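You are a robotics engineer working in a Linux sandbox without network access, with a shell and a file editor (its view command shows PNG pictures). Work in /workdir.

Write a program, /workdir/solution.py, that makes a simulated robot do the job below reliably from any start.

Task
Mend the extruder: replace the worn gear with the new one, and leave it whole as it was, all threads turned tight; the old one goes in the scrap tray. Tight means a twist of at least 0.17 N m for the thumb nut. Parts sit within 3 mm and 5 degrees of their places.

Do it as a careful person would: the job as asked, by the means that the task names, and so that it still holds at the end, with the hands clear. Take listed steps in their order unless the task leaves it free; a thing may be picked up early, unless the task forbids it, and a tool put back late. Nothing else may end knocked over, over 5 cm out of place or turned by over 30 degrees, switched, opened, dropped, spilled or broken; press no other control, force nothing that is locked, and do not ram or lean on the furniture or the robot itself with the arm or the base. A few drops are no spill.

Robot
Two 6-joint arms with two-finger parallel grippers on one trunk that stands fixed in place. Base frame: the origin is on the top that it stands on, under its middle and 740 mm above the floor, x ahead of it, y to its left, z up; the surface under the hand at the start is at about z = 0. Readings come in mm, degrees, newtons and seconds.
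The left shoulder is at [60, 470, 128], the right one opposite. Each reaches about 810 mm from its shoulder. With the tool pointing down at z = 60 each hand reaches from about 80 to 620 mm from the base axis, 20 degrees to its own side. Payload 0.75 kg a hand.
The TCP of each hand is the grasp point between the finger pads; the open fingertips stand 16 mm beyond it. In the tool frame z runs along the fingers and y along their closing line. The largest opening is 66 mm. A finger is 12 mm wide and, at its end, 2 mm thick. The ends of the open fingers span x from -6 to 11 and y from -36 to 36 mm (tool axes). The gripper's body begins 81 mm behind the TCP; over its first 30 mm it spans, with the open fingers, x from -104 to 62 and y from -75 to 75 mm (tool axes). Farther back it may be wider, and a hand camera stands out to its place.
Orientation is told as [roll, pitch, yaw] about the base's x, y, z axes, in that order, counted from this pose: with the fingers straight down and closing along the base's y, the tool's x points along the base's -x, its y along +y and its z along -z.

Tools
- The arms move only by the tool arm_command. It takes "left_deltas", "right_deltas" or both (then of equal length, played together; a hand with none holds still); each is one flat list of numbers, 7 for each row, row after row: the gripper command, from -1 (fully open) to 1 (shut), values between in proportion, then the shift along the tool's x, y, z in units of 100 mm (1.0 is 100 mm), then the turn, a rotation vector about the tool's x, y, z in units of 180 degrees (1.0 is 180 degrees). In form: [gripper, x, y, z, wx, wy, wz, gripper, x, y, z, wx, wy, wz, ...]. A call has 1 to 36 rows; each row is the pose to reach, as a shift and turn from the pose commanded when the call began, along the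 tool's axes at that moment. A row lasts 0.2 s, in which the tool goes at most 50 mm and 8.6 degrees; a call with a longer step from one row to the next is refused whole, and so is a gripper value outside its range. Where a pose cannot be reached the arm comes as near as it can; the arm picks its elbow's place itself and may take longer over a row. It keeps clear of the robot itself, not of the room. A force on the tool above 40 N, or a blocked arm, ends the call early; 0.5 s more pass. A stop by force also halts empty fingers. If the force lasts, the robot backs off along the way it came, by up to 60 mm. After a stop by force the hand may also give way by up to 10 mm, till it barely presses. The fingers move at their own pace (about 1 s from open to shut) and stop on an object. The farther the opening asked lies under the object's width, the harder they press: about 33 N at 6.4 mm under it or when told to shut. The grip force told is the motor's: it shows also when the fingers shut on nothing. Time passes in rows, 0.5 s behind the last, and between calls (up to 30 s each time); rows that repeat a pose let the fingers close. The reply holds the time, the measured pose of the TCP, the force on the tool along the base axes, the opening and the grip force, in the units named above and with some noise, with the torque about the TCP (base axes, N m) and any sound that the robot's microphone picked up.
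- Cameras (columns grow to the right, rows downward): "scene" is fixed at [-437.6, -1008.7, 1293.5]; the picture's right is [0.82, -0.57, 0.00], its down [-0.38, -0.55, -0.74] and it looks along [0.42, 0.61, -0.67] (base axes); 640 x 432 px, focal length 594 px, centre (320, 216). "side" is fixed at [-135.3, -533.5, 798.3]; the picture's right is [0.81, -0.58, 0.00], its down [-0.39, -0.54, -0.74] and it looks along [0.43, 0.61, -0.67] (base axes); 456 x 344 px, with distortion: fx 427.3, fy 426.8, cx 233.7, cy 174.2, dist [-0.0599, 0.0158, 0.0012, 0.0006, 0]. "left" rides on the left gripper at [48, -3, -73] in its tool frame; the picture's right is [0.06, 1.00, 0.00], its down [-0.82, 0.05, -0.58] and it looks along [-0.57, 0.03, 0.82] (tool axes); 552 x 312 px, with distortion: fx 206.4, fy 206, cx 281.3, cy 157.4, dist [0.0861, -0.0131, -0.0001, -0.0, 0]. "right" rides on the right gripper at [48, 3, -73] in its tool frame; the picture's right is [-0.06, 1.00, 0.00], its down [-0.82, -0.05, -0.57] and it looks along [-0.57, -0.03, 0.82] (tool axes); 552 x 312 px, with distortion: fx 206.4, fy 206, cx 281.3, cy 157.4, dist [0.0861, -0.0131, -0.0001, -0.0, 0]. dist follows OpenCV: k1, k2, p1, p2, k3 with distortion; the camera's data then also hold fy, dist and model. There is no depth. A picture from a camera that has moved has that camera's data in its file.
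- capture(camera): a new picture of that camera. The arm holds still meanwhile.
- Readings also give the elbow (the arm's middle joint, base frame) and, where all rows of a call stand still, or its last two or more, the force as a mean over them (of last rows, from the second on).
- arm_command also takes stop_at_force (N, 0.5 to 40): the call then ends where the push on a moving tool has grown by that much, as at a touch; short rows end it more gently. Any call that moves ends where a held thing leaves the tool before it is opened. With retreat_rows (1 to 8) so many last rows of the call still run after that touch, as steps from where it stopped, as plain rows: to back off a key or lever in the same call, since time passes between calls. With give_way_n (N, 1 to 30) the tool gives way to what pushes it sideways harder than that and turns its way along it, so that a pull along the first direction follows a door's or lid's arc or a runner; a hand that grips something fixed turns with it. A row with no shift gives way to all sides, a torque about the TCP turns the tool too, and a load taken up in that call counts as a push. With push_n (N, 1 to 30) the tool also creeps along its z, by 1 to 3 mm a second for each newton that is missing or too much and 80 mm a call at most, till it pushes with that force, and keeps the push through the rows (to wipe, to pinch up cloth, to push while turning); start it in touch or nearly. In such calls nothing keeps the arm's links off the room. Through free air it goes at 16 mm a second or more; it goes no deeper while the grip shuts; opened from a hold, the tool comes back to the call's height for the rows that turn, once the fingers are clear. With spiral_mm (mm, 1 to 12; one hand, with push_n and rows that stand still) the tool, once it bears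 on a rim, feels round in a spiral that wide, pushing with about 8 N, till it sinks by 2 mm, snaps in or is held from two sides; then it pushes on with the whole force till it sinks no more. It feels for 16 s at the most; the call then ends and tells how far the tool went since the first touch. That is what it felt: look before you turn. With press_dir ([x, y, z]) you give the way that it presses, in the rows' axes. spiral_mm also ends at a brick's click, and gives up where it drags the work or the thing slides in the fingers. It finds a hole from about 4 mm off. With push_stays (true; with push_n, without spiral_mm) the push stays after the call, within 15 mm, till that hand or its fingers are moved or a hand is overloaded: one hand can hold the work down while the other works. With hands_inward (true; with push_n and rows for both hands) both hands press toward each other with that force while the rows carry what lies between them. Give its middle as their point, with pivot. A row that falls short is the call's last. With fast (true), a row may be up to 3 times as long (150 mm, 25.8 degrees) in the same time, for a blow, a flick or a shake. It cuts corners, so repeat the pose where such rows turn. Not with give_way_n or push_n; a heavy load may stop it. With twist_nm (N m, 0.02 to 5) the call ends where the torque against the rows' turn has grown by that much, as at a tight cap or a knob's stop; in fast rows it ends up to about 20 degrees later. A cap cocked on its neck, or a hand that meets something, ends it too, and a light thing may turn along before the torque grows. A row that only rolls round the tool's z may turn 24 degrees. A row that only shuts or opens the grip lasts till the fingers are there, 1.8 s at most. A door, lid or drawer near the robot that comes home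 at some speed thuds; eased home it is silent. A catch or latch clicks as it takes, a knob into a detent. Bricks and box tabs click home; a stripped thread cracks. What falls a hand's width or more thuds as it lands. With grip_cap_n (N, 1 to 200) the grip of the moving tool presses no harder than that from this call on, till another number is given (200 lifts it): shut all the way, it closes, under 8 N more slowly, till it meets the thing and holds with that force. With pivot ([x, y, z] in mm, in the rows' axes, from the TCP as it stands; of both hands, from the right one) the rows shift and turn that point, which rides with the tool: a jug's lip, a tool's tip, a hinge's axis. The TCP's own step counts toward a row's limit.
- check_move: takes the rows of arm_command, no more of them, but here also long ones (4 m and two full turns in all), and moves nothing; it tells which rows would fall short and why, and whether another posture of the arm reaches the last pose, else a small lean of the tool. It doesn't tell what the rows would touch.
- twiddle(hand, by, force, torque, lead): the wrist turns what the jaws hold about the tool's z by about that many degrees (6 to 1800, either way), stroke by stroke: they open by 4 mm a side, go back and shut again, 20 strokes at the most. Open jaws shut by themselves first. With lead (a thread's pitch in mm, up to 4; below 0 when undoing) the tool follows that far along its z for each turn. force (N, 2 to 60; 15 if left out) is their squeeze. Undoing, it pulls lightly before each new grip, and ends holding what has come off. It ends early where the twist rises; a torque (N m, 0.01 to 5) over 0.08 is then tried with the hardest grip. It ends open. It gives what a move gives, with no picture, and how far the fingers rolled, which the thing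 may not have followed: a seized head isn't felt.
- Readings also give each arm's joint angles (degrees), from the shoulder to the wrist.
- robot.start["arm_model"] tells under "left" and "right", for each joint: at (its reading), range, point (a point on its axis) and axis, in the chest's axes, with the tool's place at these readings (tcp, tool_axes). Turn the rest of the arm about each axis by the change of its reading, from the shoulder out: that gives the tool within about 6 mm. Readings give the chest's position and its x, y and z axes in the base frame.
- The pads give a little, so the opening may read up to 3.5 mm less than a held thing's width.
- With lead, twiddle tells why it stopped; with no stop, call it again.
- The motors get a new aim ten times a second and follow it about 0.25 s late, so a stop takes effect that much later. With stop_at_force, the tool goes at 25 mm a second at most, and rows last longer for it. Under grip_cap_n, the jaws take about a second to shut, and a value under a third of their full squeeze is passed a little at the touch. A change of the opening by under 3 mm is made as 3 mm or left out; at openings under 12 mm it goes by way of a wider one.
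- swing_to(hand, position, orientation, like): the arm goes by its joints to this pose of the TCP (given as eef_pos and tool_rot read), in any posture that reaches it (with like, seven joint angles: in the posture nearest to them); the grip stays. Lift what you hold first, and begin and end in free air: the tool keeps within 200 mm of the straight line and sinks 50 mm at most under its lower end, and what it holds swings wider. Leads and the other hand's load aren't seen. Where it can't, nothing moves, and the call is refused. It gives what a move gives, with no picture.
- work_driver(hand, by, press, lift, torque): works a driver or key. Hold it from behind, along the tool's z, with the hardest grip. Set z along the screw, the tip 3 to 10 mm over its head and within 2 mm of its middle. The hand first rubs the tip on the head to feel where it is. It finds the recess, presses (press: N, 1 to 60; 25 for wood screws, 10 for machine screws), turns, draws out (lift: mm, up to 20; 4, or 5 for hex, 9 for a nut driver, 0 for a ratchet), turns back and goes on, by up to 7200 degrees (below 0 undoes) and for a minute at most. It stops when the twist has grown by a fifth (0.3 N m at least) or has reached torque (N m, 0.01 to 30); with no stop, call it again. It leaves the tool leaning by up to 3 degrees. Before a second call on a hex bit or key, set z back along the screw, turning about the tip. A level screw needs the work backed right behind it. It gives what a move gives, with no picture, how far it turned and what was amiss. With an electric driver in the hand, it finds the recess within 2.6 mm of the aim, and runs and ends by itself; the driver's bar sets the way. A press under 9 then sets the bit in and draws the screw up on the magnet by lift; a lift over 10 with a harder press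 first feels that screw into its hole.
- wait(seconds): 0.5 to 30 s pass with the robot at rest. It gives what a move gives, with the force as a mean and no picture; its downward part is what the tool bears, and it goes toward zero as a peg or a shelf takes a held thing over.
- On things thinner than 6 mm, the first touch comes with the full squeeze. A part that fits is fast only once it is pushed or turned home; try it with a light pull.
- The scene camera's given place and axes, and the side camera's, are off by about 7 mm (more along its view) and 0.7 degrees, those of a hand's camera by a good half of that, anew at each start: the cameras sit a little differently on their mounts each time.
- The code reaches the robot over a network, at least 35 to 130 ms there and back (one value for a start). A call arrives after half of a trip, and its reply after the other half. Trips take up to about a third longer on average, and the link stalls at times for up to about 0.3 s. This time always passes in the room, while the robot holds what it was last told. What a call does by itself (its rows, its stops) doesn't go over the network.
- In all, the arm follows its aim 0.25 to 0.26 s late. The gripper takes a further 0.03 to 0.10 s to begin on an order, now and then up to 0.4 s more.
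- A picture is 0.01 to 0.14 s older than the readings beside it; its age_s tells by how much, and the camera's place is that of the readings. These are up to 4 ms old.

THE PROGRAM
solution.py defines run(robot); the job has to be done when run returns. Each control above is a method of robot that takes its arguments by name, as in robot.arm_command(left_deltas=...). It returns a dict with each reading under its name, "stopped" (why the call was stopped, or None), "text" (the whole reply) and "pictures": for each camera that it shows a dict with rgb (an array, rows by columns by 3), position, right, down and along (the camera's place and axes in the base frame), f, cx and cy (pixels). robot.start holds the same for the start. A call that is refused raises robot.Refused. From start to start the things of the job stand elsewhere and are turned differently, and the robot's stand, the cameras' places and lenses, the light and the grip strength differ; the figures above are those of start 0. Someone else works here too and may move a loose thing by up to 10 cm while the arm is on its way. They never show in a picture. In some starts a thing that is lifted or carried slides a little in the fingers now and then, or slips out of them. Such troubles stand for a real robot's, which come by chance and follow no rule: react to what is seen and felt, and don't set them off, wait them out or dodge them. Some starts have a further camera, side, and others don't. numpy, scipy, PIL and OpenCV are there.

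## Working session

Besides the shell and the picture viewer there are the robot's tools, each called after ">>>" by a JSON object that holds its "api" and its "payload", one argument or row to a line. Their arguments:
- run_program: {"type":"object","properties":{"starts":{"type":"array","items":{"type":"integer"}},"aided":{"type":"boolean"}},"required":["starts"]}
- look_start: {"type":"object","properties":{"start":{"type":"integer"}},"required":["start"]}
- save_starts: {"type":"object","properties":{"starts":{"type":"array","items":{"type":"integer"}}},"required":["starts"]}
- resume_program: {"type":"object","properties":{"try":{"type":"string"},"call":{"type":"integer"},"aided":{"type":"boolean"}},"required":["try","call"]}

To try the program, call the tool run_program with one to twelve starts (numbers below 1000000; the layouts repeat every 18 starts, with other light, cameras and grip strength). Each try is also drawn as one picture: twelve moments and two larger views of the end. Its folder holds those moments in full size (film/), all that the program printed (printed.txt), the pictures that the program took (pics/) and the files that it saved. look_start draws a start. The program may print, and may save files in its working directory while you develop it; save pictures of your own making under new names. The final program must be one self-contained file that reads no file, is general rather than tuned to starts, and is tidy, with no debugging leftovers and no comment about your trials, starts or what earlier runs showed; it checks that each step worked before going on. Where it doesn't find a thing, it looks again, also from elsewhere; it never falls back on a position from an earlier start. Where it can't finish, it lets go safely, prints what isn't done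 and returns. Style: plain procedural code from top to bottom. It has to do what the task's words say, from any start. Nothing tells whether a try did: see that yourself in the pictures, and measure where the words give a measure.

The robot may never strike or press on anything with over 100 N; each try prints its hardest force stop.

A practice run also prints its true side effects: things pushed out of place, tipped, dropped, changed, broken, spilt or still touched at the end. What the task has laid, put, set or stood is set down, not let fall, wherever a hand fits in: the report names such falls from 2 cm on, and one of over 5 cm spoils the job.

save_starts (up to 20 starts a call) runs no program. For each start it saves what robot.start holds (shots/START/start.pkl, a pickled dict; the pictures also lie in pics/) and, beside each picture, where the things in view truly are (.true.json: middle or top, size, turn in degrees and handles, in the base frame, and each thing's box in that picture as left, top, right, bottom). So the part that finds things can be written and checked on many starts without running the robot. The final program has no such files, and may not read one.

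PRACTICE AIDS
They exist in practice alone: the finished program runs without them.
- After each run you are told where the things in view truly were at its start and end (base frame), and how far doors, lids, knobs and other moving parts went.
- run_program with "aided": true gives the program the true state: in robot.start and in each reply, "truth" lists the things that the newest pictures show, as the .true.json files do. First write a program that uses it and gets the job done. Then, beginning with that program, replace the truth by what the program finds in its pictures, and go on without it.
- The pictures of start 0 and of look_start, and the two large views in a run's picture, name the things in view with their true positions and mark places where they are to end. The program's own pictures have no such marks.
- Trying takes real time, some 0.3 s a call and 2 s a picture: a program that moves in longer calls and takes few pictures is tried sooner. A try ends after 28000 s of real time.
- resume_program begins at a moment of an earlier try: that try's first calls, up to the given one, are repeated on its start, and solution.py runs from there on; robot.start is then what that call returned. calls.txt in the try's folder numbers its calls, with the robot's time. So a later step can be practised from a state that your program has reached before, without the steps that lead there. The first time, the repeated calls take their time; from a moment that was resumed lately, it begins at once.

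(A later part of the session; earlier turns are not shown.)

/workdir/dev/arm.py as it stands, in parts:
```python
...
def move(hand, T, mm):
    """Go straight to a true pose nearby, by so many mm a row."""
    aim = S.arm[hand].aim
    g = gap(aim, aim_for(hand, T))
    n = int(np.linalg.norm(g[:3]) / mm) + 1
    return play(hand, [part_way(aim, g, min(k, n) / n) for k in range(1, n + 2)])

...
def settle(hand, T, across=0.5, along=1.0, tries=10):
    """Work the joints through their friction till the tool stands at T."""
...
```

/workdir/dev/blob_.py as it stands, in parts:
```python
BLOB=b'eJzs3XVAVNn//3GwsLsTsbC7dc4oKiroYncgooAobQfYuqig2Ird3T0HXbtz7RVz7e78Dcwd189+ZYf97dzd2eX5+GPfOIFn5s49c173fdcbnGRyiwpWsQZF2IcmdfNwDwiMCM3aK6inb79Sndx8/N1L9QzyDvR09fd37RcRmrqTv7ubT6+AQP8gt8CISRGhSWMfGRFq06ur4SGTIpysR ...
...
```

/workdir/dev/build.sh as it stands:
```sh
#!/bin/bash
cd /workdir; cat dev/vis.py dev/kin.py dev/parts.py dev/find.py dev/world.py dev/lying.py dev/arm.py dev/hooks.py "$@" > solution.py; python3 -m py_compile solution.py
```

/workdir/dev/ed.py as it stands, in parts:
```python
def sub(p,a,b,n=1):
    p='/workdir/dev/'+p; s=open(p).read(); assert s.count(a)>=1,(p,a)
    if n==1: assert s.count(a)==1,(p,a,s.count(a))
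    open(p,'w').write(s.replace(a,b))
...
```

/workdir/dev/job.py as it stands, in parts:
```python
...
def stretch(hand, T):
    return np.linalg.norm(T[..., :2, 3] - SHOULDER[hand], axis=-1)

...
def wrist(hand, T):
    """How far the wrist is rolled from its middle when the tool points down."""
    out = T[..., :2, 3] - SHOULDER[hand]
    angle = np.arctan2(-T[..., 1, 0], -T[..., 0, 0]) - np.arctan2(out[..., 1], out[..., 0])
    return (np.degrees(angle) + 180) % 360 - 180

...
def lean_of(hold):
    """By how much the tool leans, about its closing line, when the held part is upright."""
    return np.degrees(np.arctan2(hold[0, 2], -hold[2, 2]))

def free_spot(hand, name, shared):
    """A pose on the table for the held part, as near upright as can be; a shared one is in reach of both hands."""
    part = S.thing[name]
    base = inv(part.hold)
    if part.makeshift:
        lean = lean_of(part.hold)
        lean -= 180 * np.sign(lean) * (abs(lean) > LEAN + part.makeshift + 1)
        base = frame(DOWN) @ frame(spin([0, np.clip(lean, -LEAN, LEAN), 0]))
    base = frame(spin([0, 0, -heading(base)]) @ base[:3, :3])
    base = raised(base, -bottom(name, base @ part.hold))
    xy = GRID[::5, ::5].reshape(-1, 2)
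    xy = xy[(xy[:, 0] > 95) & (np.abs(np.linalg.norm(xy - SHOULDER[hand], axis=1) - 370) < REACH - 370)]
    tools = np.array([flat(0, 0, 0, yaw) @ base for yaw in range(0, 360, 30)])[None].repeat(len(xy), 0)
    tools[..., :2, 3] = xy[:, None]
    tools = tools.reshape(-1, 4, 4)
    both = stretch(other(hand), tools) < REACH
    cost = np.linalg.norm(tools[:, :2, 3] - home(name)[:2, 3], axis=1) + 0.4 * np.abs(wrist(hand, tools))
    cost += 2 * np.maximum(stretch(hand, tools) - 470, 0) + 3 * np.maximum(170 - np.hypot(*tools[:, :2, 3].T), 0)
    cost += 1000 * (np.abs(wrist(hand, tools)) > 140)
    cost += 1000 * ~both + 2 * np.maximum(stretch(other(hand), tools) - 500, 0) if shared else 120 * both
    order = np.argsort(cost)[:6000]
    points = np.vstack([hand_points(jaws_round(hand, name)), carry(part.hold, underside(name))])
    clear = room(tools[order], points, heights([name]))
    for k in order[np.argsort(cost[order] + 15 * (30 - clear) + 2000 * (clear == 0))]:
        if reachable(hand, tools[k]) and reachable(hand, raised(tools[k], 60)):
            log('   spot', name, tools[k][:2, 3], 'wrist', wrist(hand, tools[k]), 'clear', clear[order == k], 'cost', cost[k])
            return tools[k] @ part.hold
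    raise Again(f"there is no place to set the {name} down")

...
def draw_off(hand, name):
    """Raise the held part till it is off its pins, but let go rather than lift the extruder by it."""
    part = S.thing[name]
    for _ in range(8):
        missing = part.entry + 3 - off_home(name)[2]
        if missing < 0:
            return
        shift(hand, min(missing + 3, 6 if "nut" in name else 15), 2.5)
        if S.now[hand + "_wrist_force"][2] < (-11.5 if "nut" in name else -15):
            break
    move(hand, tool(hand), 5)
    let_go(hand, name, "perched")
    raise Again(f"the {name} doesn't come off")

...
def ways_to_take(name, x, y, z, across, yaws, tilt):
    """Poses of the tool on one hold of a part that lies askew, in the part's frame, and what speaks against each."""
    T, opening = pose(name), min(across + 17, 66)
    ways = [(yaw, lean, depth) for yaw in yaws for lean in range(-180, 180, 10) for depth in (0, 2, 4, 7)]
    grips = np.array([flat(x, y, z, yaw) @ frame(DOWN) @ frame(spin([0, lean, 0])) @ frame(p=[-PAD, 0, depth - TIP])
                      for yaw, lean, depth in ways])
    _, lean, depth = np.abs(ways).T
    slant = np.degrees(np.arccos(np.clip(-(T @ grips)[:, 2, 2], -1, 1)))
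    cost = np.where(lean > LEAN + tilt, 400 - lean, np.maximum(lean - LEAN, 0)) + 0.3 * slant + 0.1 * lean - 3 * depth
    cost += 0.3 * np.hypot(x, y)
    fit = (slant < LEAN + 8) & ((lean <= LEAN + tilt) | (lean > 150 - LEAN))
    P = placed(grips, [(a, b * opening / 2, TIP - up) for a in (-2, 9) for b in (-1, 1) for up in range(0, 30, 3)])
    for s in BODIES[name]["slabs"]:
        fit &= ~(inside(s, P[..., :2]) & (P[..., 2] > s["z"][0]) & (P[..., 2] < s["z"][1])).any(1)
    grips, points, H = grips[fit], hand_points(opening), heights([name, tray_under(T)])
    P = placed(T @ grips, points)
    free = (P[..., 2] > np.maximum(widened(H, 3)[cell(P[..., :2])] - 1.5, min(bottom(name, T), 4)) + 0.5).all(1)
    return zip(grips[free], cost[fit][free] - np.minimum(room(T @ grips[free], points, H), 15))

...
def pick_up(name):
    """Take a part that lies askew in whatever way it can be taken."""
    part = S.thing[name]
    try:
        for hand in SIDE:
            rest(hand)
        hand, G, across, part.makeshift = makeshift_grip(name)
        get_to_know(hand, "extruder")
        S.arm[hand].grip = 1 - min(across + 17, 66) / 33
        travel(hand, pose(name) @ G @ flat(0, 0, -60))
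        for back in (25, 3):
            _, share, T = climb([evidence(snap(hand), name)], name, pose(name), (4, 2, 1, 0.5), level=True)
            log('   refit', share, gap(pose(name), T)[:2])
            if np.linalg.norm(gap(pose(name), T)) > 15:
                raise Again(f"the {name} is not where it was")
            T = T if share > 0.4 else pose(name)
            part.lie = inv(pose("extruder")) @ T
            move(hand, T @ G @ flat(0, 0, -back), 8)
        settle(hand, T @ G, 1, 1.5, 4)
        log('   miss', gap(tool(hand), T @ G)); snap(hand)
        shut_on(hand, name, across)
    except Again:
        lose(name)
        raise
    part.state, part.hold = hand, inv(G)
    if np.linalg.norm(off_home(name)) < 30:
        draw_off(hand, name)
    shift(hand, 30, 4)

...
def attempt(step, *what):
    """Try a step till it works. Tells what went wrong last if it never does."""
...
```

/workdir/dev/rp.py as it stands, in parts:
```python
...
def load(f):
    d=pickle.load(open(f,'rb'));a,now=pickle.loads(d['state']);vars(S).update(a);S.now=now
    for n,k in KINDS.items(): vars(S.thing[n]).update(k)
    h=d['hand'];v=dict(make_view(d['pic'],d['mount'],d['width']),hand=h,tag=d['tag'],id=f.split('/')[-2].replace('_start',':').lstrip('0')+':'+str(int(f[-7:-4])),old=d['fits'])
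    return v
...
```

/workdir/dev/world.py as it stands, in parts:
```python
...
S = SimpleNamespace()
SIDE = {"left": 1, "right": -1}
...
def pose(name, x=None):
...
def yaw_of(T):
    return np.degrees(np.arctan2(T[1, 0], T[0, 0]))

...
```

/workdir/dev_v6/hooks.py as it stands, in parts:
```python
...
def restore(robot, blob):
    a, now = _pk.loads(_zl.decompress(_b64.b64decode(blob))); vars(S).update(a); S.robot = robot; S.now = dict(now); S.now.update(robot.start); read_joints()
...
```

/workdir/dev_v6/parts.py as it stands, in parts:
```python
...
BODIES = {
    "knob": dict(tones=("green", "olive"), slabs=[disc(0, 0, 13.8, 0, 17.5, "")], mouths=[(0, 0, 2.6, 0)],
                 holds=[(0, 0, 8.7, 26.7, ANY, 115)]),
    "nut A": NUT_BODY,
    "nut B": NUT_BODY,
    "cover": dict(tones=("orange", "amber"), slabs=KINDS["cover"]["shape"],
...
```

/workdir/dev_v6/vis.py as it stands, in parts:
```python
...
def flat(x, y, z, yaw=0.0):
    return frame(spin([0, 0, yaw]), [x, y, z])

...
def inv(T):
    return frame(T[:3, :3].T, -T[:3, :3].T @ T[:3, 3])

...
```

View /workdir/pics/m.png

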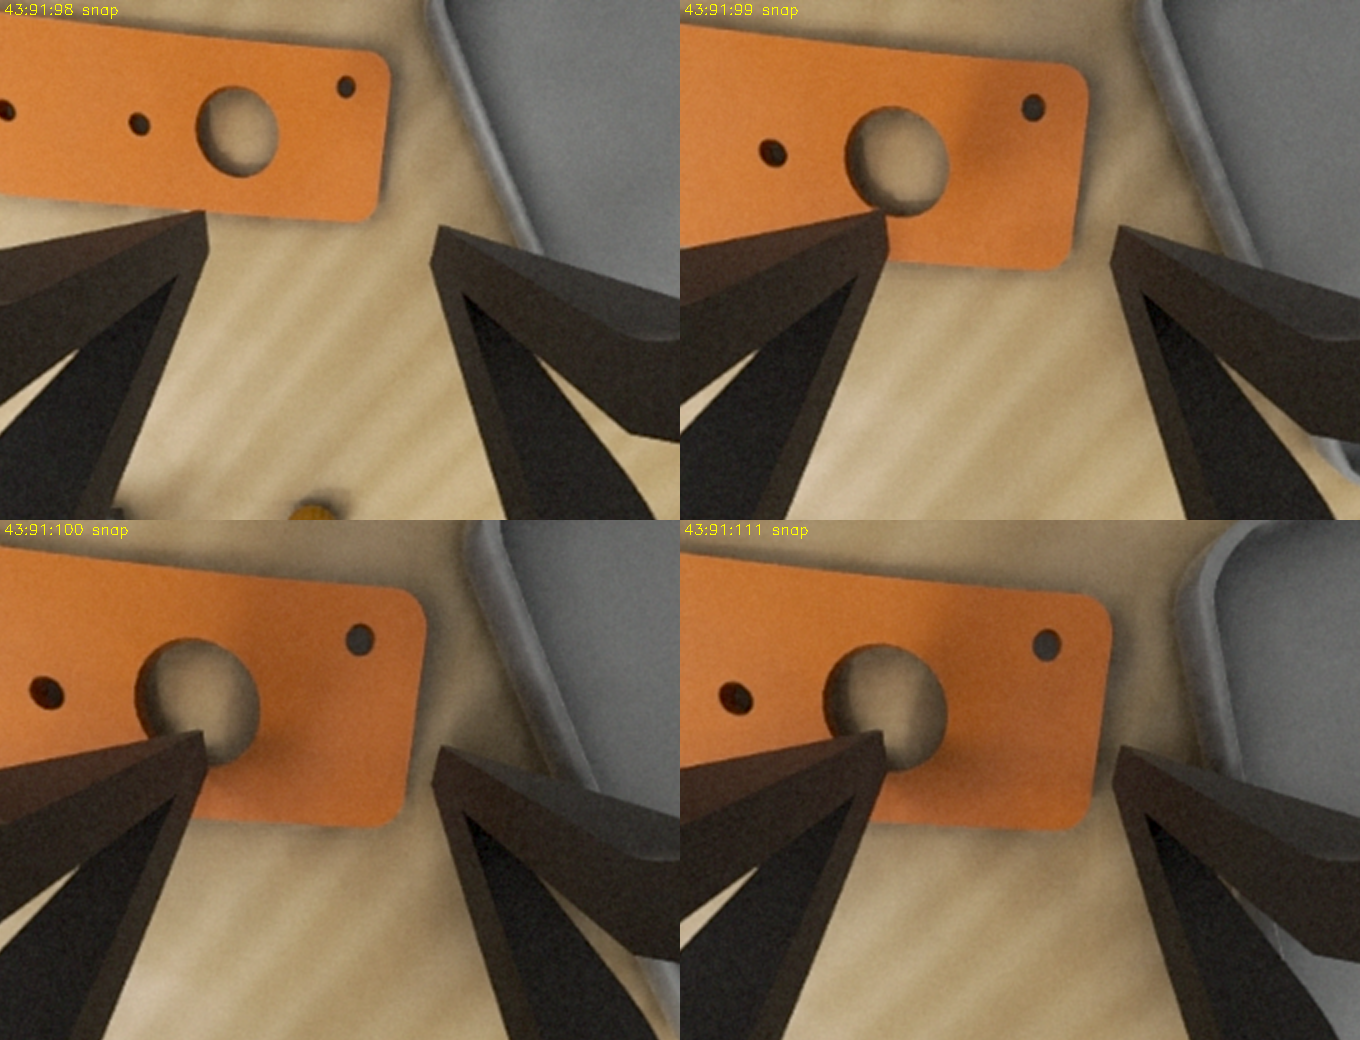

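```bash
cd /workdir/dev; cat > t49.py <<'E'
from rp import *
for lab in ('again_707','again_761','again_808','again_880'):
    a,now=pickle.load(open(f'/workdir/runs/043_start91/state_{lab}.pkl','rb'));vars(S).update(a);S.now=now
    T=pose('cover');print(lab,T[:3,3],yaw_of(T),S.thing['cover'].state,'tray',pose('spares tray')[:2,3],yaw_of(pose('spares tray')))
    for hold in BODIES['cover']['holds']:
        w=list(ways_to_take('cover',*hold))
        print('  ',hold[:4],len(w),[(int(lean_of(inv(G))),int(wrist('left',T@G)),int(c)) for G,c in w][:12])
E
python3 t49.py; sed -n 1,60p kin.py; cat find.py | head -60
```

```text
again_707 [179.63 369.06   0.  ] 30.380619668864473 askew tray [323.33 481.11] 64.81818835570432
   (45, 0, 3, 51) 0 []
   (25, 0, 3, 51) 0 []
   (0, 0, 3, 51) 0 []
   (-25, 0, 3, 51) 0 []
   (-50, 0, 3, 51) 0 []
   (50, 0, 3, 36) 1 [(19, -33, 19)]
again_761 [179.61 375.85   0.  ] 37.353804385960686 askew tray [323.39 481.36] 64.84458552123654
   (45, 0, 3, 51) 0 []
   (25, 0, 3, 51) 0 []
   (0, 0, 3, 51) 0 []
   (-25, 0, 3, 51) 0 []
   (-50, 0, 3, 51) 0 []
   (50, 0, 3, 36) 0 []
again_808 [179.41 376.28   0.  ] 37.4669444745542 askew tray [323.48 481.54] 64.85791142319235
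   (45, 0, 3, 51) 0 []
   (25, 0, 3, 51) 0 []
   (0, 0, 3, 51) 0 []
   (-25, 0, 3, 51) 0 []
   (-50, 0, 3, 51) 0 []
   (50, 0, 3, 36) 1 [(19, -29, 23)]
again_880 [180.58 385.17   0.  ] 43.79190504829083 askew tray [323.52 481.62] 64.86962422393697
   (45, 0, 3, 51) 0 []
   (25, 0, 3, 51) 0 []
   (0, 0, 3, 51) 0 []
   (-25, 0, 3, 51) 0 []
   (-50, 0, 3, 51) 0 []
   (50, 0, 3, 36) 0 []
# ---------------------------------------------------------------- kinematics

JOINTS = [0, 1, 3, 4, 5, 6]
DOWN = np.diag([-1.0, 1.0, -1.0])

def read_tool(r, hand):
    return frame(Rot.from_euler("xyz", r[hand + "_tool_rot"], degrees=True).as_matrix() @ DOWN, r[hand + "_eef_pos"])

def chain(model, chest, q):
    """Tool frame and Jacobian (mm and degrees for each degree) at six joint angles."""
    T, axes, points = frame(p=chest), [], []
    for j, angle in zip(JOINTS, q):
        axis, point = unit(np.array(model["axis"][j])), np.array(model["point"][j])
        axes.append(T[:3, :3] @ axis), points.append(carry(T, point))
        R = spin(axis * (angle - model["at"][j]))
        T = T @ frame(R, point - R @ point)
    T = T @ frame(Rot.from_matrix(np.array(model["tool_axes"]).T).as_matrix(), model["tcp"])
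    return T, np.vstack([np.radians(np.cross(axes, T[:3, 3] - np.array(points))).T, np.array(axes).T])

def gap(A, B):
    return np.r_[B[:3, 3] - A[:3, 3], turn_of(B @ inv(A))]

def solve(model, chest, T, q):
    q = np.array(q, float)
    for _ in range(30):
        now, J = chain(model, chest, q)
        step = np.linalg.solve(J.T @ J + 1e-4 * np.eye(6), J.T @ gap(now, T))
        q += step * min(1, 20 / (np.abs(step).max() + 1e-9))
        if np.abs(step).max() < 1e-4:
            break
    return q
# ---------------------------------------------------------------- finding things by colour

CELL = 2.5
GRID = np.stack(np.meshgrid(np.arange(-40, 660, CELL), np.arange(-560, 660, CELL), indexing="ij"), -1)
PALETTE = ("table", "orange", "red", "green", "blue", "brass", "white", "tray", "brown", "base", "black")
COLOUR_AXES = np.array([[1, -1, 0], [0, 1, -1], [0.2, 0.2, 0.2]]).T

def cell(xy):
    index = np.clip(np.round((xy - GRID[0, 0]) / CELL).astype(int), 0, np.array(GRID.shape[:2]) - 1)
    return index[..., 0], index[..., 1]

def from_above(view, cam, z):
    """The picture's log colours on the level plane at z, and where it shows that plane."""
    Q = carry(inv(cam), np.dstack([GRID, np.full(GRID.shape[:2], z)]))
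    uv = np.clip(pixels(view["pic"], plane(Q)), -9, 2000)
    return sample(view["log"], uv), (sample(view["free"], uv) > 0.99) & (Q[..., 2] > 30)

def tone_odds(colour, shown, *wanted):
    """How surely each of these log colours is one of the wanted tones; the table's own colour gives the light."""
    wood = shown & (colour[..., 0] - colour[..., 2] > 0.2) & (np.abs(colour[..., 0] - colour[..., 1] - 0.15) < 0.25)
    if wood.sum() < 200:
        return np.zeros(shown.shape)
    names = list(dict.fromkeys(PALETTE + wanted))
    tones = np.log(np.array([TONES[t] for t in names]) + 12.0)
    colour = (colour[shown] - np.median(colour[wood], 0) + tones[0]) @ COLOUR_AXES
    apart = ((colour[:, None] - tones @ COLOUR_AXES) ** 2).sum(2)
    odds = np.exp((apart.min(1, keepdims=True) - apart) / 0.02)
    sure = np.zeros(shown.shape)
    sure[shown] = odds[:, np.isin(names, wanted)].sum(1) / odds.sum(1)
    return sure

def spots(view, cam, shape, floor, period, count=3):
    """Where the picture has a top face of this colour and size: (score, pose), the best first, either way round."""
    top = [s for s in shape if s["tone"] == shape[0]["tone"]]
    colour, shown = from_above(view, cam, floor + top[0]["z"][1])
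    sure = tone_odds(colour, shown, top[0]["tone"])
    n = int((np.linalg.norm(np.abs(top[0]["c"]) + top[0]["h"]) + top[0]["r"] + 25) / CELL)
    cells = CELL * np.stack(np.meshgrid(*[np.arange(-n, n + 1)] * 2, indexing="ij"), -1)
    yaws, scores = np.arange(0, max(period, 1), 7.5), []
    for yaw in yaws:
        face = np.any([inside(s, cells @ spin([0, 0, yaw])[:2, :2]) for s in top], 0).astype(np.float32)
        away = cv2.distanceTransform((1 - face).astype(np.uint8), cv2.DIST_L2, 3) * CELL
        ring = ((away > 7) & (away < 20)).astype(np.float32)
        scores.append(cv2.filter2D(sure - 0.3 * (shown - sure), -1, face / face.sum())
                      - cv2.filter2D(sure, -1, ring / ring.sum()))
    best, yaw, found = np.max(scores, 0), yaws[np.argmax(scores, 0)], []
    for _ in range(count):
        i = np.unravel_index(best.argmax(), best.shape)
        found.append((best[i], flat(*GRID[i], floor, yaw[i])))
        if period == 360:
            found.append((best[i], found[-1][1] @ flat(*2 * top[0]["c"], 0, 180)))
        best[np.linalg.norm(GRID - GRID[i], axis=2) < CELL * n] = -1
    return found

def find_leaflet(views):
    """The middle of the near edge of the big white sheet that leans back, as (score, pose)."""
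    sides, ups = (-200, -170, -110, -40, 40, 110, 170, 200), (6, 20, 50, 90)
    on = [(up / 2, side, up) for side in sides for up in ups]
    off = [(up / 2, side, up) for side in (-245, -222, 222, 245) for up in ups]
    off += [(-ahead, side, 0) for side in sides for ahead in (8, 22)]
```

```bash
cd /workdir/dev; cat > e1.py <<'E'
from ed import *
sub('job.py',"for depth in (0, 2, 4, 7)]","for depth in (-3, 0, 2, 4, 7)]")
sub('job.py',"        for back in (25, 3):\n","        for back in (25, 11):\n")
sub('job.py',"""            move(hand, T @ G @ flat(0, 0, -back), 8)
        settle(hand, T @ G, 1, 1.5, 4)
""","""            settle(hand, T @ G @ flat(0, 0, -back), 1.2, 2, 7)
        settle(hand, T @ G, 1, 1.5, 4)
""")
sub('job.py',"""    for _ in range(8):
        try:
            for hand in SIDE:""","""    for _ in range(12):
        try:
            for hand in SIDE:""")
E
python3 e1.py; python3 t49.py; python3 blob.py 43 91 again_880; ls ../runs/043_start91 | grep state_ | tr '\n' ' '; grep -n "again\|== " ../runs/043_start91/log.txt | tail -12
```

```text
again_707 [179.63 369.06   0.  ] 30.380619668864473 askew tray [323.33 481.11] 64.81818835570432
   (45, 0, 3, 51) 1 [(29, 53, 12)]
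   (25, 0, 3, 51) 0 []
   (0, 0, 3, 51) 0 []
   (-25, 0, 3, 51) 0 []
   (-50, 0, 3, 51) 0 []
   (50, 0, 3, 36) 5 [(-40, 147, 15), (19, -33, 10), (19, -33, 19), (29, -32, 9), (40, -32, 20)]
again_761 [179.61 375.85   0.  ] 37.353804385960686 askew tray [323.39 481.36] 64.84458552123654
   (45, 0, 3, 51) 0 []
   (25, 0, 3, 51) 0 []
   (0, 0, 3, 51) 0 []
   (-25, 0, 3, 51) 0 []
   (-50, 0, 3, 51) 0 []
   (50, 0, 3, 36) 4 [(-40, 150, 24), (19, -29, 14), (29, -28, 18), (40, -28, 24)]
again_808 [179.41 376.28   0.  ] 37.4669444745542 askew tray [323.48 481.54] 64.85791142319235
   (45, 0, 3, 51) 0 []
   (25, 0, 3, 51) 0 []
   (0, 0, 3, 51) 0 []
   (-25, 0, 3, 51) 0 []
   (-50, 0, 3, 51) 0 []
   (50, 0, 3, 36) 4 [(-40, 150, 24), (19, -29, 23), (29, -28, 18), (40, -28, 24)]
again_880 [180.58 385.17   0.  ] 43.79190504829083 askew tray [323.52 481.62] 64.86962422393697
   (45, 0, 3, 51) 0 []
   (25, 0, 3, 51) 0 []
   (0, 0, 3, 51) 0 []
   (-25, 0, 3, 51) 0 []
   (-50, 0, 3, 51) 0 []
   (50, 0, 3, 36) 0 []
043_start91 call [582]
state_again_700.pkl state_again_707.pkl state_again_727.pkl state_again_761.pkl state_again_780.pkl state_again_808.pkl state_again_847.pkl state_again_880.pkl state_clear_hands_.pkl state_put_on_lever.pkl state_put_on_newgear.pkl state_scrap_worngear.pkl state_survey_.pkl state_take_off_cover.pkl state_take_off_knob.pkl state_take_off_lever.pkl state_take_off_nutA.pkl state_take_off_nutB.pkl 438:== scrap_worngear 556.9
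515:== put_on_newgear 629.6
589:== put_on_lever 692.6
597:== again_700 700.3
611:== again_707 707.0
630:== again_727 727.0
661:== again_761 761.1
666:== again_780 780.0
696:== again_808 808.8
718:== again_847 847.0
748:== again_880 880.2
752:== clear_hands_ 897.3
```

```bash
cd /workdir/dev; cat > e1.py <<'E'
from ed import *
sub('job.py',"    _, lean, depth = np.abs(ways).T\n","    lean, depth = np.abs(ways)[:, 1], np.array(ways)[:, 2]\n")
E
python3 e1.py; python3 t49.py | grep -v " 0 \[\]"; python3 blob.py 43 91 again_761; cat > x16.py <<'E'
def run(robot):
    restore(robot, BLOB)
    print(attempt(put_on, 'cover'))
    attempt(clear_hands)
E
./build.sh dev/job.py dev/blob_.py dev/x16.py
```

```text
again_707 [179.63 369.06   0.  ] 30.380619668864473 askew tray [323.33 481.11] 64.81818835570432
   (45, 0, 3, 51) 1 [(29, 53, 30)]
   (50, 0, 3, 36) 5 [(-40, 147, 33), (19, -33, 28), (19, -33, 19), (29, -32, 27), (40, -32, 38)]
again_761 [179.61 375.85   0.  ] 37.353804385960686 askew tray [323.39 481.36] 64.84458552123654
   (50, 0, 3, 36) 4 [(-40, 150, 42), (19, -29, 32), (29, -28, 36), (40, -28, 42)]
again_808 [179.41 376.28   0.  ] 37.4669444745542 askew tray [323.48 481.54] 64.85791142319235
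   (50, 0, 3, 36) 4 [(-40, 150, 42), (19, -29, 23), (29, -28, 36), (40, -28, 42)]
again_880 [180.58 385.17   0.  ] 43.79190504829083 askew tray [323.52 481.62] 64.86962422393697
043_start91 call [520]
```

>>> {"api": "resume_program", "payload": {
  "try": "043_start91",
  "call": 520
}}

```text
start 91: the program ran to its end; ended at 932 s after 105 calls; force stops 0; side effects: none; picture: runs/044_start91/film.png
truly, at the start (base frame, mm): extruder middle [205.0, 118.0, 50.0], turned -139.0 degrees; new gear middle [329.0, 481.0, 15.0], turned -115.0 degrees; idler lever middle [172.0, 105.0, 73.0], turned -139.0 degrees; extruder cover middle [213.0, 126.0, 83.0], turned -139.0 degrees; thumb nut middle [254.0, 162.0, 93.0], turned -139.0 degrees; thumb nut middle [184.0, 79.0, 92.0], turned -139.0 degrees; feed knob middle [223.0, 135.0, 99.0], turned -139.0 degrees; worn gear middle [199.0, 114.0, 68.0], turned -139.0 degrees; extruder tray top [292.0, -132.0, 4.0], turned -75.0 degrees; extruder leaflet middle [531.0, 39.0, 133.0], turned -93.0 degrees; scrap tray middle [292.0, -132.0, 8.0], turned -75.0 degrees; extruder spares tray middle [329.0, 481.0, 8.0], turned -115.0 degrees
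truly, at the end (base frame, mm): extruder middle [204.0, 119.0, 50.0], turned -138.0 degrees; new gear middle [200.0, 114.0, 68.0], turned 102.0 degrees; idler lever middle [172.0, 106.0, 73.0], turned -138.0 degrees; extruder cover middle [213.0, 125.0, 83.0], turned -138.0 degrees; thumb nut middle [314.0, 255.0, 7.0], turned -76.0 degrees; thumb nut middle [304.0, 43.0, 7.0], turned -105.0 degrees; feed knob middle [140.0, 242.0, 9.0], turned 105.0 degrees; worn gear middle [289.0, -131.0, 15.0], turned -89.0 degrees; extruder tray top [292.0, -132.0, 4.0], turned -75.0 degrees; extruder spares tray middle [335.0, 489.0, 8.0], turned -119.0 degrees; scrap tray middle [292.0, -132.0, 8.0], turned -75.0 degrees; extruder leaflet middle [531.0, 39.0, 133.0], turned -93.0 degrees
None
```

```bash
cd /workdir; head -75 runs/044_start91/log.txt | cut -c1-190; grep '!!' runs/044_start91/log.txt
```

```text
762.7 l [-138.2 -167.3  154.9] F [ 1.1  0.1 -5.9] Mz 0.0 q6 -35 w 65.9   
763.7 l [-138.5 -166.6  162.1] F [ 1.  -0.2 -5.8] Mz -0.01 q6 -36 w 65.9   
767.0 l [-178.5 -127.6  248. ] F [-4.3  2.1 -6.7] Mz 0.0 q6 35 w 65.9   
   makeshift left (50, 0, 3, 36) lean 19.999999999999996 slant 20.015735949237403
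770.9 l [-202.2 -174.2  132.2] F [1.  0.  2.3] Mz 0.01 q6 -19 w 53.1   
772.6 l [-199.9 -174.7   61.4] F [0.5 0.3 5.2] Mz 0.01 q6 -18 w 53.1   
  v1 snap ok good 0.00 n 0 sur 0.0 d [0. 0. 0. 0. 0. 0.]
   refit 0.9698671218941495 [-0.5  0.5]
774.2 l [-201.4 -179.7   53.1] F [0.9 0.8 4.2] Mz 0.03 q6 -17 w 53.1   
775.5 l [-201.4 -185.7   44.7] F [-0.5 -1.7  4. ] Mz 0.05 q6 -16 w 53.1   
776.7 l [-202.4 -191.2   35.5] F [ 0.4 -0.7  4.1] Mz 0.11 q6 -16 w 53.1   
778.0 l [-203.1 -193.    27.9] F [ 0.3 -1.2  4.8] Mz 0.11 q6 -16 w 53.1   
779.3 l [-204.5 -192.9   27.7] F [ 5.4 -4.   0.3] Mz 0.06 q6 -17 w 53.1   
  v2 snap ok good 0.00 n 0 sur 0.0 d [0. 0. 0. 0. 0. 0.]
   refit 0.8684580883202082 [ 0.  -0.5]
780.8 l [-204.4 -194.8   19.7] F [-0.1 -1.1  4.9] Mz -0.04 q6 -17 w 53.1   
782.0 l [-203.4 -197.4   15.9] F [ 0.9 -0.3  5. ] Mz -0.06 q6 -16 w 53.1   
783.3 l [-203.6 -201.2    6.7] F [ 0.7 -1.7  4.5] Mz 0.08 q6 -16 w 53.1   
784.6 l [-204.5 -201.2    3.8] F [ 1.2 -1.1  4.7] Mz 0.04 q6 -16 w 53.1   
   miss [ 0.5 -0.5  1.1 -0.  -0.5 -0.1]
  v3 snap ok good 0.00 n 0 sur 0.0 d [0. 0. 0. 0. 0. 0.]
785.8 l [-204.3 -201.6    3.3] F [-1.3 -0.7  3.9] Mz 0.07 q6 -16 w 53.1   
787.0 l [-204.8 -202.1    3.5] F [-1.2 -0.6  2. ] Mz -0.01 q6 -16 w 33.9   
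789.5 l [-204.2 -206.    30.4] F [ 0.2 -0.4 -8. ] Mz -0.09 q6 -17 w 33.9   
   spot cover [297.5 315. ] wrist -26.870264531587907 clear [22.] cost 220.28271352674673
797.1 l [-208.6 -207.3  239.9] F [-0.3  0.  -5.9] Mz -0.04 q6 -24 w 33.9   
802.4 l [-200.4  -86.7   42.9] F [-5.8  4.7  0. ] Mz -0.01 q6 -19 w 33.9   
803.8 l [-201.6  -83.1   25.9] F [ 2.  -0.5  4.4] Mz 0.03 q6 -18 w 33.9   
805.1 l [-203.6  -88.1   15.9] F [-0.8 -0.6  2.7] Mz 0.09 q6 -18 w 33.9   
806.4 l [-204.5  -89.9   11.8] F [-1.4  1.   2.3] Mz 0.03 q6 -18 w 33.9   
807.6 l [-204.4  -91.1   10.1] F [-0.5  0.7 -2.5] Mz -0.08 q6 -18 w 33.9 {'stop_at_force': 3} stopped in row 3 (left hand): the force on the tool changed by as much as was asked; the command
808.7 l [-204.4  -90.9    9.9] F [ 2.  -2.6 -1.4] Mz -0.04 q6 -18 w 33.9 {'stop_at_force': 3} stopped in row 2 (left hand): the force on the tool changed by as much as was asked; the command
809.9 l [-204.2  -90.9    8.1] F [-0.2  0.4 -3. ] Mz -0.05 q6 -18 w 33.9 {'stop_at_force': 3} stopped in row 3 (left hand): the force on the tool changed by as much as was asked; the command
811.0 l [-204.2  -91.     8.1] F [ 1.2 -0.6 -0.2] Mz -0.03 q6 -18 w 33.9 {'stop_at_force': 3} stopped in row 2 (left hand): the force on the tool changed by as much as was asked; the command
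   down [247.6 298.8   3.6] 3.159886737072251
812.3 l [-204.2  -91.     8.1] F [-0.3 -0.5 -0.2] Mz 0.05 q6 -18 w 63.8   
814.5 l [-204.5  -94.7   58. ] F [ 0.9 -1.  -7. ] Mz -0.05 q6 -19 w 63.8   
815.4 l [-204.6  -94.6   58.2] F [ 0.5 -1.1 -6.1] Mz -0.05 q6 -19 w 63.8   
816.4 r [259.1 371.7 250.3] F [-2.5 -1.7 -1.8] Mz -0.03 q6 35 w 65.8   
819.1 l [-204.5  -93.3  127.9] F [ 1.9  0.  -5.9] Mz -0.04 q6 -21 w 63.8   
822.0 l [-130.4 -128.7  172.3] F [ 3.  -2.9 -1.8] Mz 0.01 q6 48 w 63.8   
  v4 extruder ok good 0.92 n 107 sur 1.3 d [-0.9  0.6 -0.6  0.1  0.1 -0. ]
  v4 cover NO good 0.21 n 9 sur 0.7 d [ 0.1  0.   3.6 -1.3  1.1 -0.2]
   play [0. 0. 0.] [0. 0. 0.]
   patch 0.63750475814992 [215. 280.   8.]
824.6 l [-103.4 -130.3  133.2] F [1.2 0.1 4.1] Mz -0.02 q6 49 w 63.8   
826.5 l [-103.2 -130.2   55.7] F [ 0.  -0.6  5.3] Mz 0.05 q6 49 w 63.8   
  v5 extruder ok good 0.55 n 16 sur 0.7 d [-0.   0.5  0.3  0.  -0.   0. ]
  v5 extruder NO good 0.48 n 14 sur 0.2 d [-0.   0.8  0.   0.  -0.   0.2]
830.2 l [-102.8 -134.   122. ] F [ 0.6  0.1 -4.9] Mz 0.02 q6 49 w 63.8   
831.2 l [-103.1 -134.3  128.3] F [ 0.1 -1.5 -5.7] Mz 0.06 q6 49 w 63.8   
837.1 l [-136.4  -98.8  131.2] F [-4.9  4.7 -1.1] Mz 0.0 q6 -139 w 63.8   
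839.0 l [-136.9  -94.6   56.1] F [-0.4 -1.9  3.7] Mz -0.02 q6 -139 w 63.8   
  v6 extruder NO good 0.38 n 22 sur 1.5 d [ 0.8 -0.6 -0.1 -0.1  0.   0. ]
  v6 extruder NO good 0.45 n 27 sur 0.6 d [ 1.2 -0.9 -0.3 -0.1 -0.   0.3]
842.5 l [-137.   -97.1  120.2] F [ 1.4 -1.7 -6.6] Mz -0.02 q6 -139 w 63.8   
843.5 l [-136.8  -95.9  128.2] F [ 0.9 -1.1 -6.3] Mz -0.01 q6 -139 w 63.8   
847.0 l [-141.3 -125.2  132. ] F [ 4.8 -6.4  0.3] Mz -0.03 q6 -53 w 63.8   
848.9 l [-141.7 -125.2   55.8] F [0.3 0.1 5.2] Mz 0.0 q6 -52 w 63.8   
  v7 extruder ok good 0.66 n 124 sur 2.4 d [ 1.4 -0.3  0.8 -0.   0.  -0.2]
  v7 extruder ok good 0.58 n 111 sur 1.1 d [ 1.7 -0.9  0.8  0.1  0.1  0.2]
   fits [(32597, 1), (32592, 1), (32572, 1), (32562, 1), (32290, 178), (32286, 177), (32274, 178), (32216, 176), (26120, 3), (25875, 178)]
   lies 0.8813279245693559 [247.4 297.7  -0.4] tilt 1.240607879852904
  v7 cover ok good 0.97 n 120 sur 1.1 d [ 0.1 -0.2 -0.6 -0.   0.1  0.3]
863.6 l [-143.2 -128.7  121.4] F [ 0.9 -1.5 -5.7] Mz 0.01 q6 -52 w 63.8   
864.7 l [-143.2 -127.9  127.4] F [ 1.9 -1.  -6.4] Mz -0.01 q6 -52 w 63.8   
869.4 l [-157.4 -107.8  132.1] F [-4.8  2.8 -2.8] Mz -0.03 q6 71 w 63.8   
871.1 l [-157.7 -103.1   72.4] F [-1.  -0.6  4.7] Mz 0.01 q6 72 w 63.8   
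  v8 cover ok good 0.98 n 120 sur 0.7 d [ 0.1 -0.1 -0.1 -0.   0.1 -0.1]
873.1 l [-157.2 -103.5   27.8] F [ 0.4 -1.2  5.3] Mz -0.03 q6 72 w 63.8   
  v9 cover ok good 0.97 n 167 sur 1.9 d [-0.  -0.2 -0.5  0.   0.2 -0.1]
874.6 l [-158.7 -103.2   19.8] F [ 0.7 -0.5  4. ] Mz -0.01 q6 72 w 63.8   
  v10 cover ok good 0.98 n 182 sur 1.4 d [ 0.2  0.  -0.2  0.   0.1 -0.1]
876.5 l [-159.2 -102.8    2.7] F [0.3 0.  4.8] Mz 0.01 q6 72 w 63.8   
  v11 cover ok good 0.99 n 215 sur 2.1 d [-0.3  0.  -0.1  0.1  0.2 -0. ]
```

```bash
cd /workdir/dev; cat > e1.py <<'E'
from ed import *
sub('job.py',"""    cost += 2 * np.maximum(stretch(hand, tools) - 470, 0) + 3 * np.maximum(170 - np.hypot(*tools[:, :2, 3].T), 0)
    cost += 1000 * (np.abs(wrist(hand, tools)) > 140)
""","""    cost += 2 * np.maximum(np.abs(stretch(hand, tools) - 370) - 100, 0)
    cost += 3 * np.maximum(170 - np.hypot(*tools[:, :2, 3].T), 0) + 1000 * (np.abs(wrist(hand, tools)) > 140)
""")
E
python3 e1.py; python3 final.py; cp ../solution.py ../final_v8.py; ./build.sh dev/job.py
```

```text
unused [] dups []
long []
1889 lines
```

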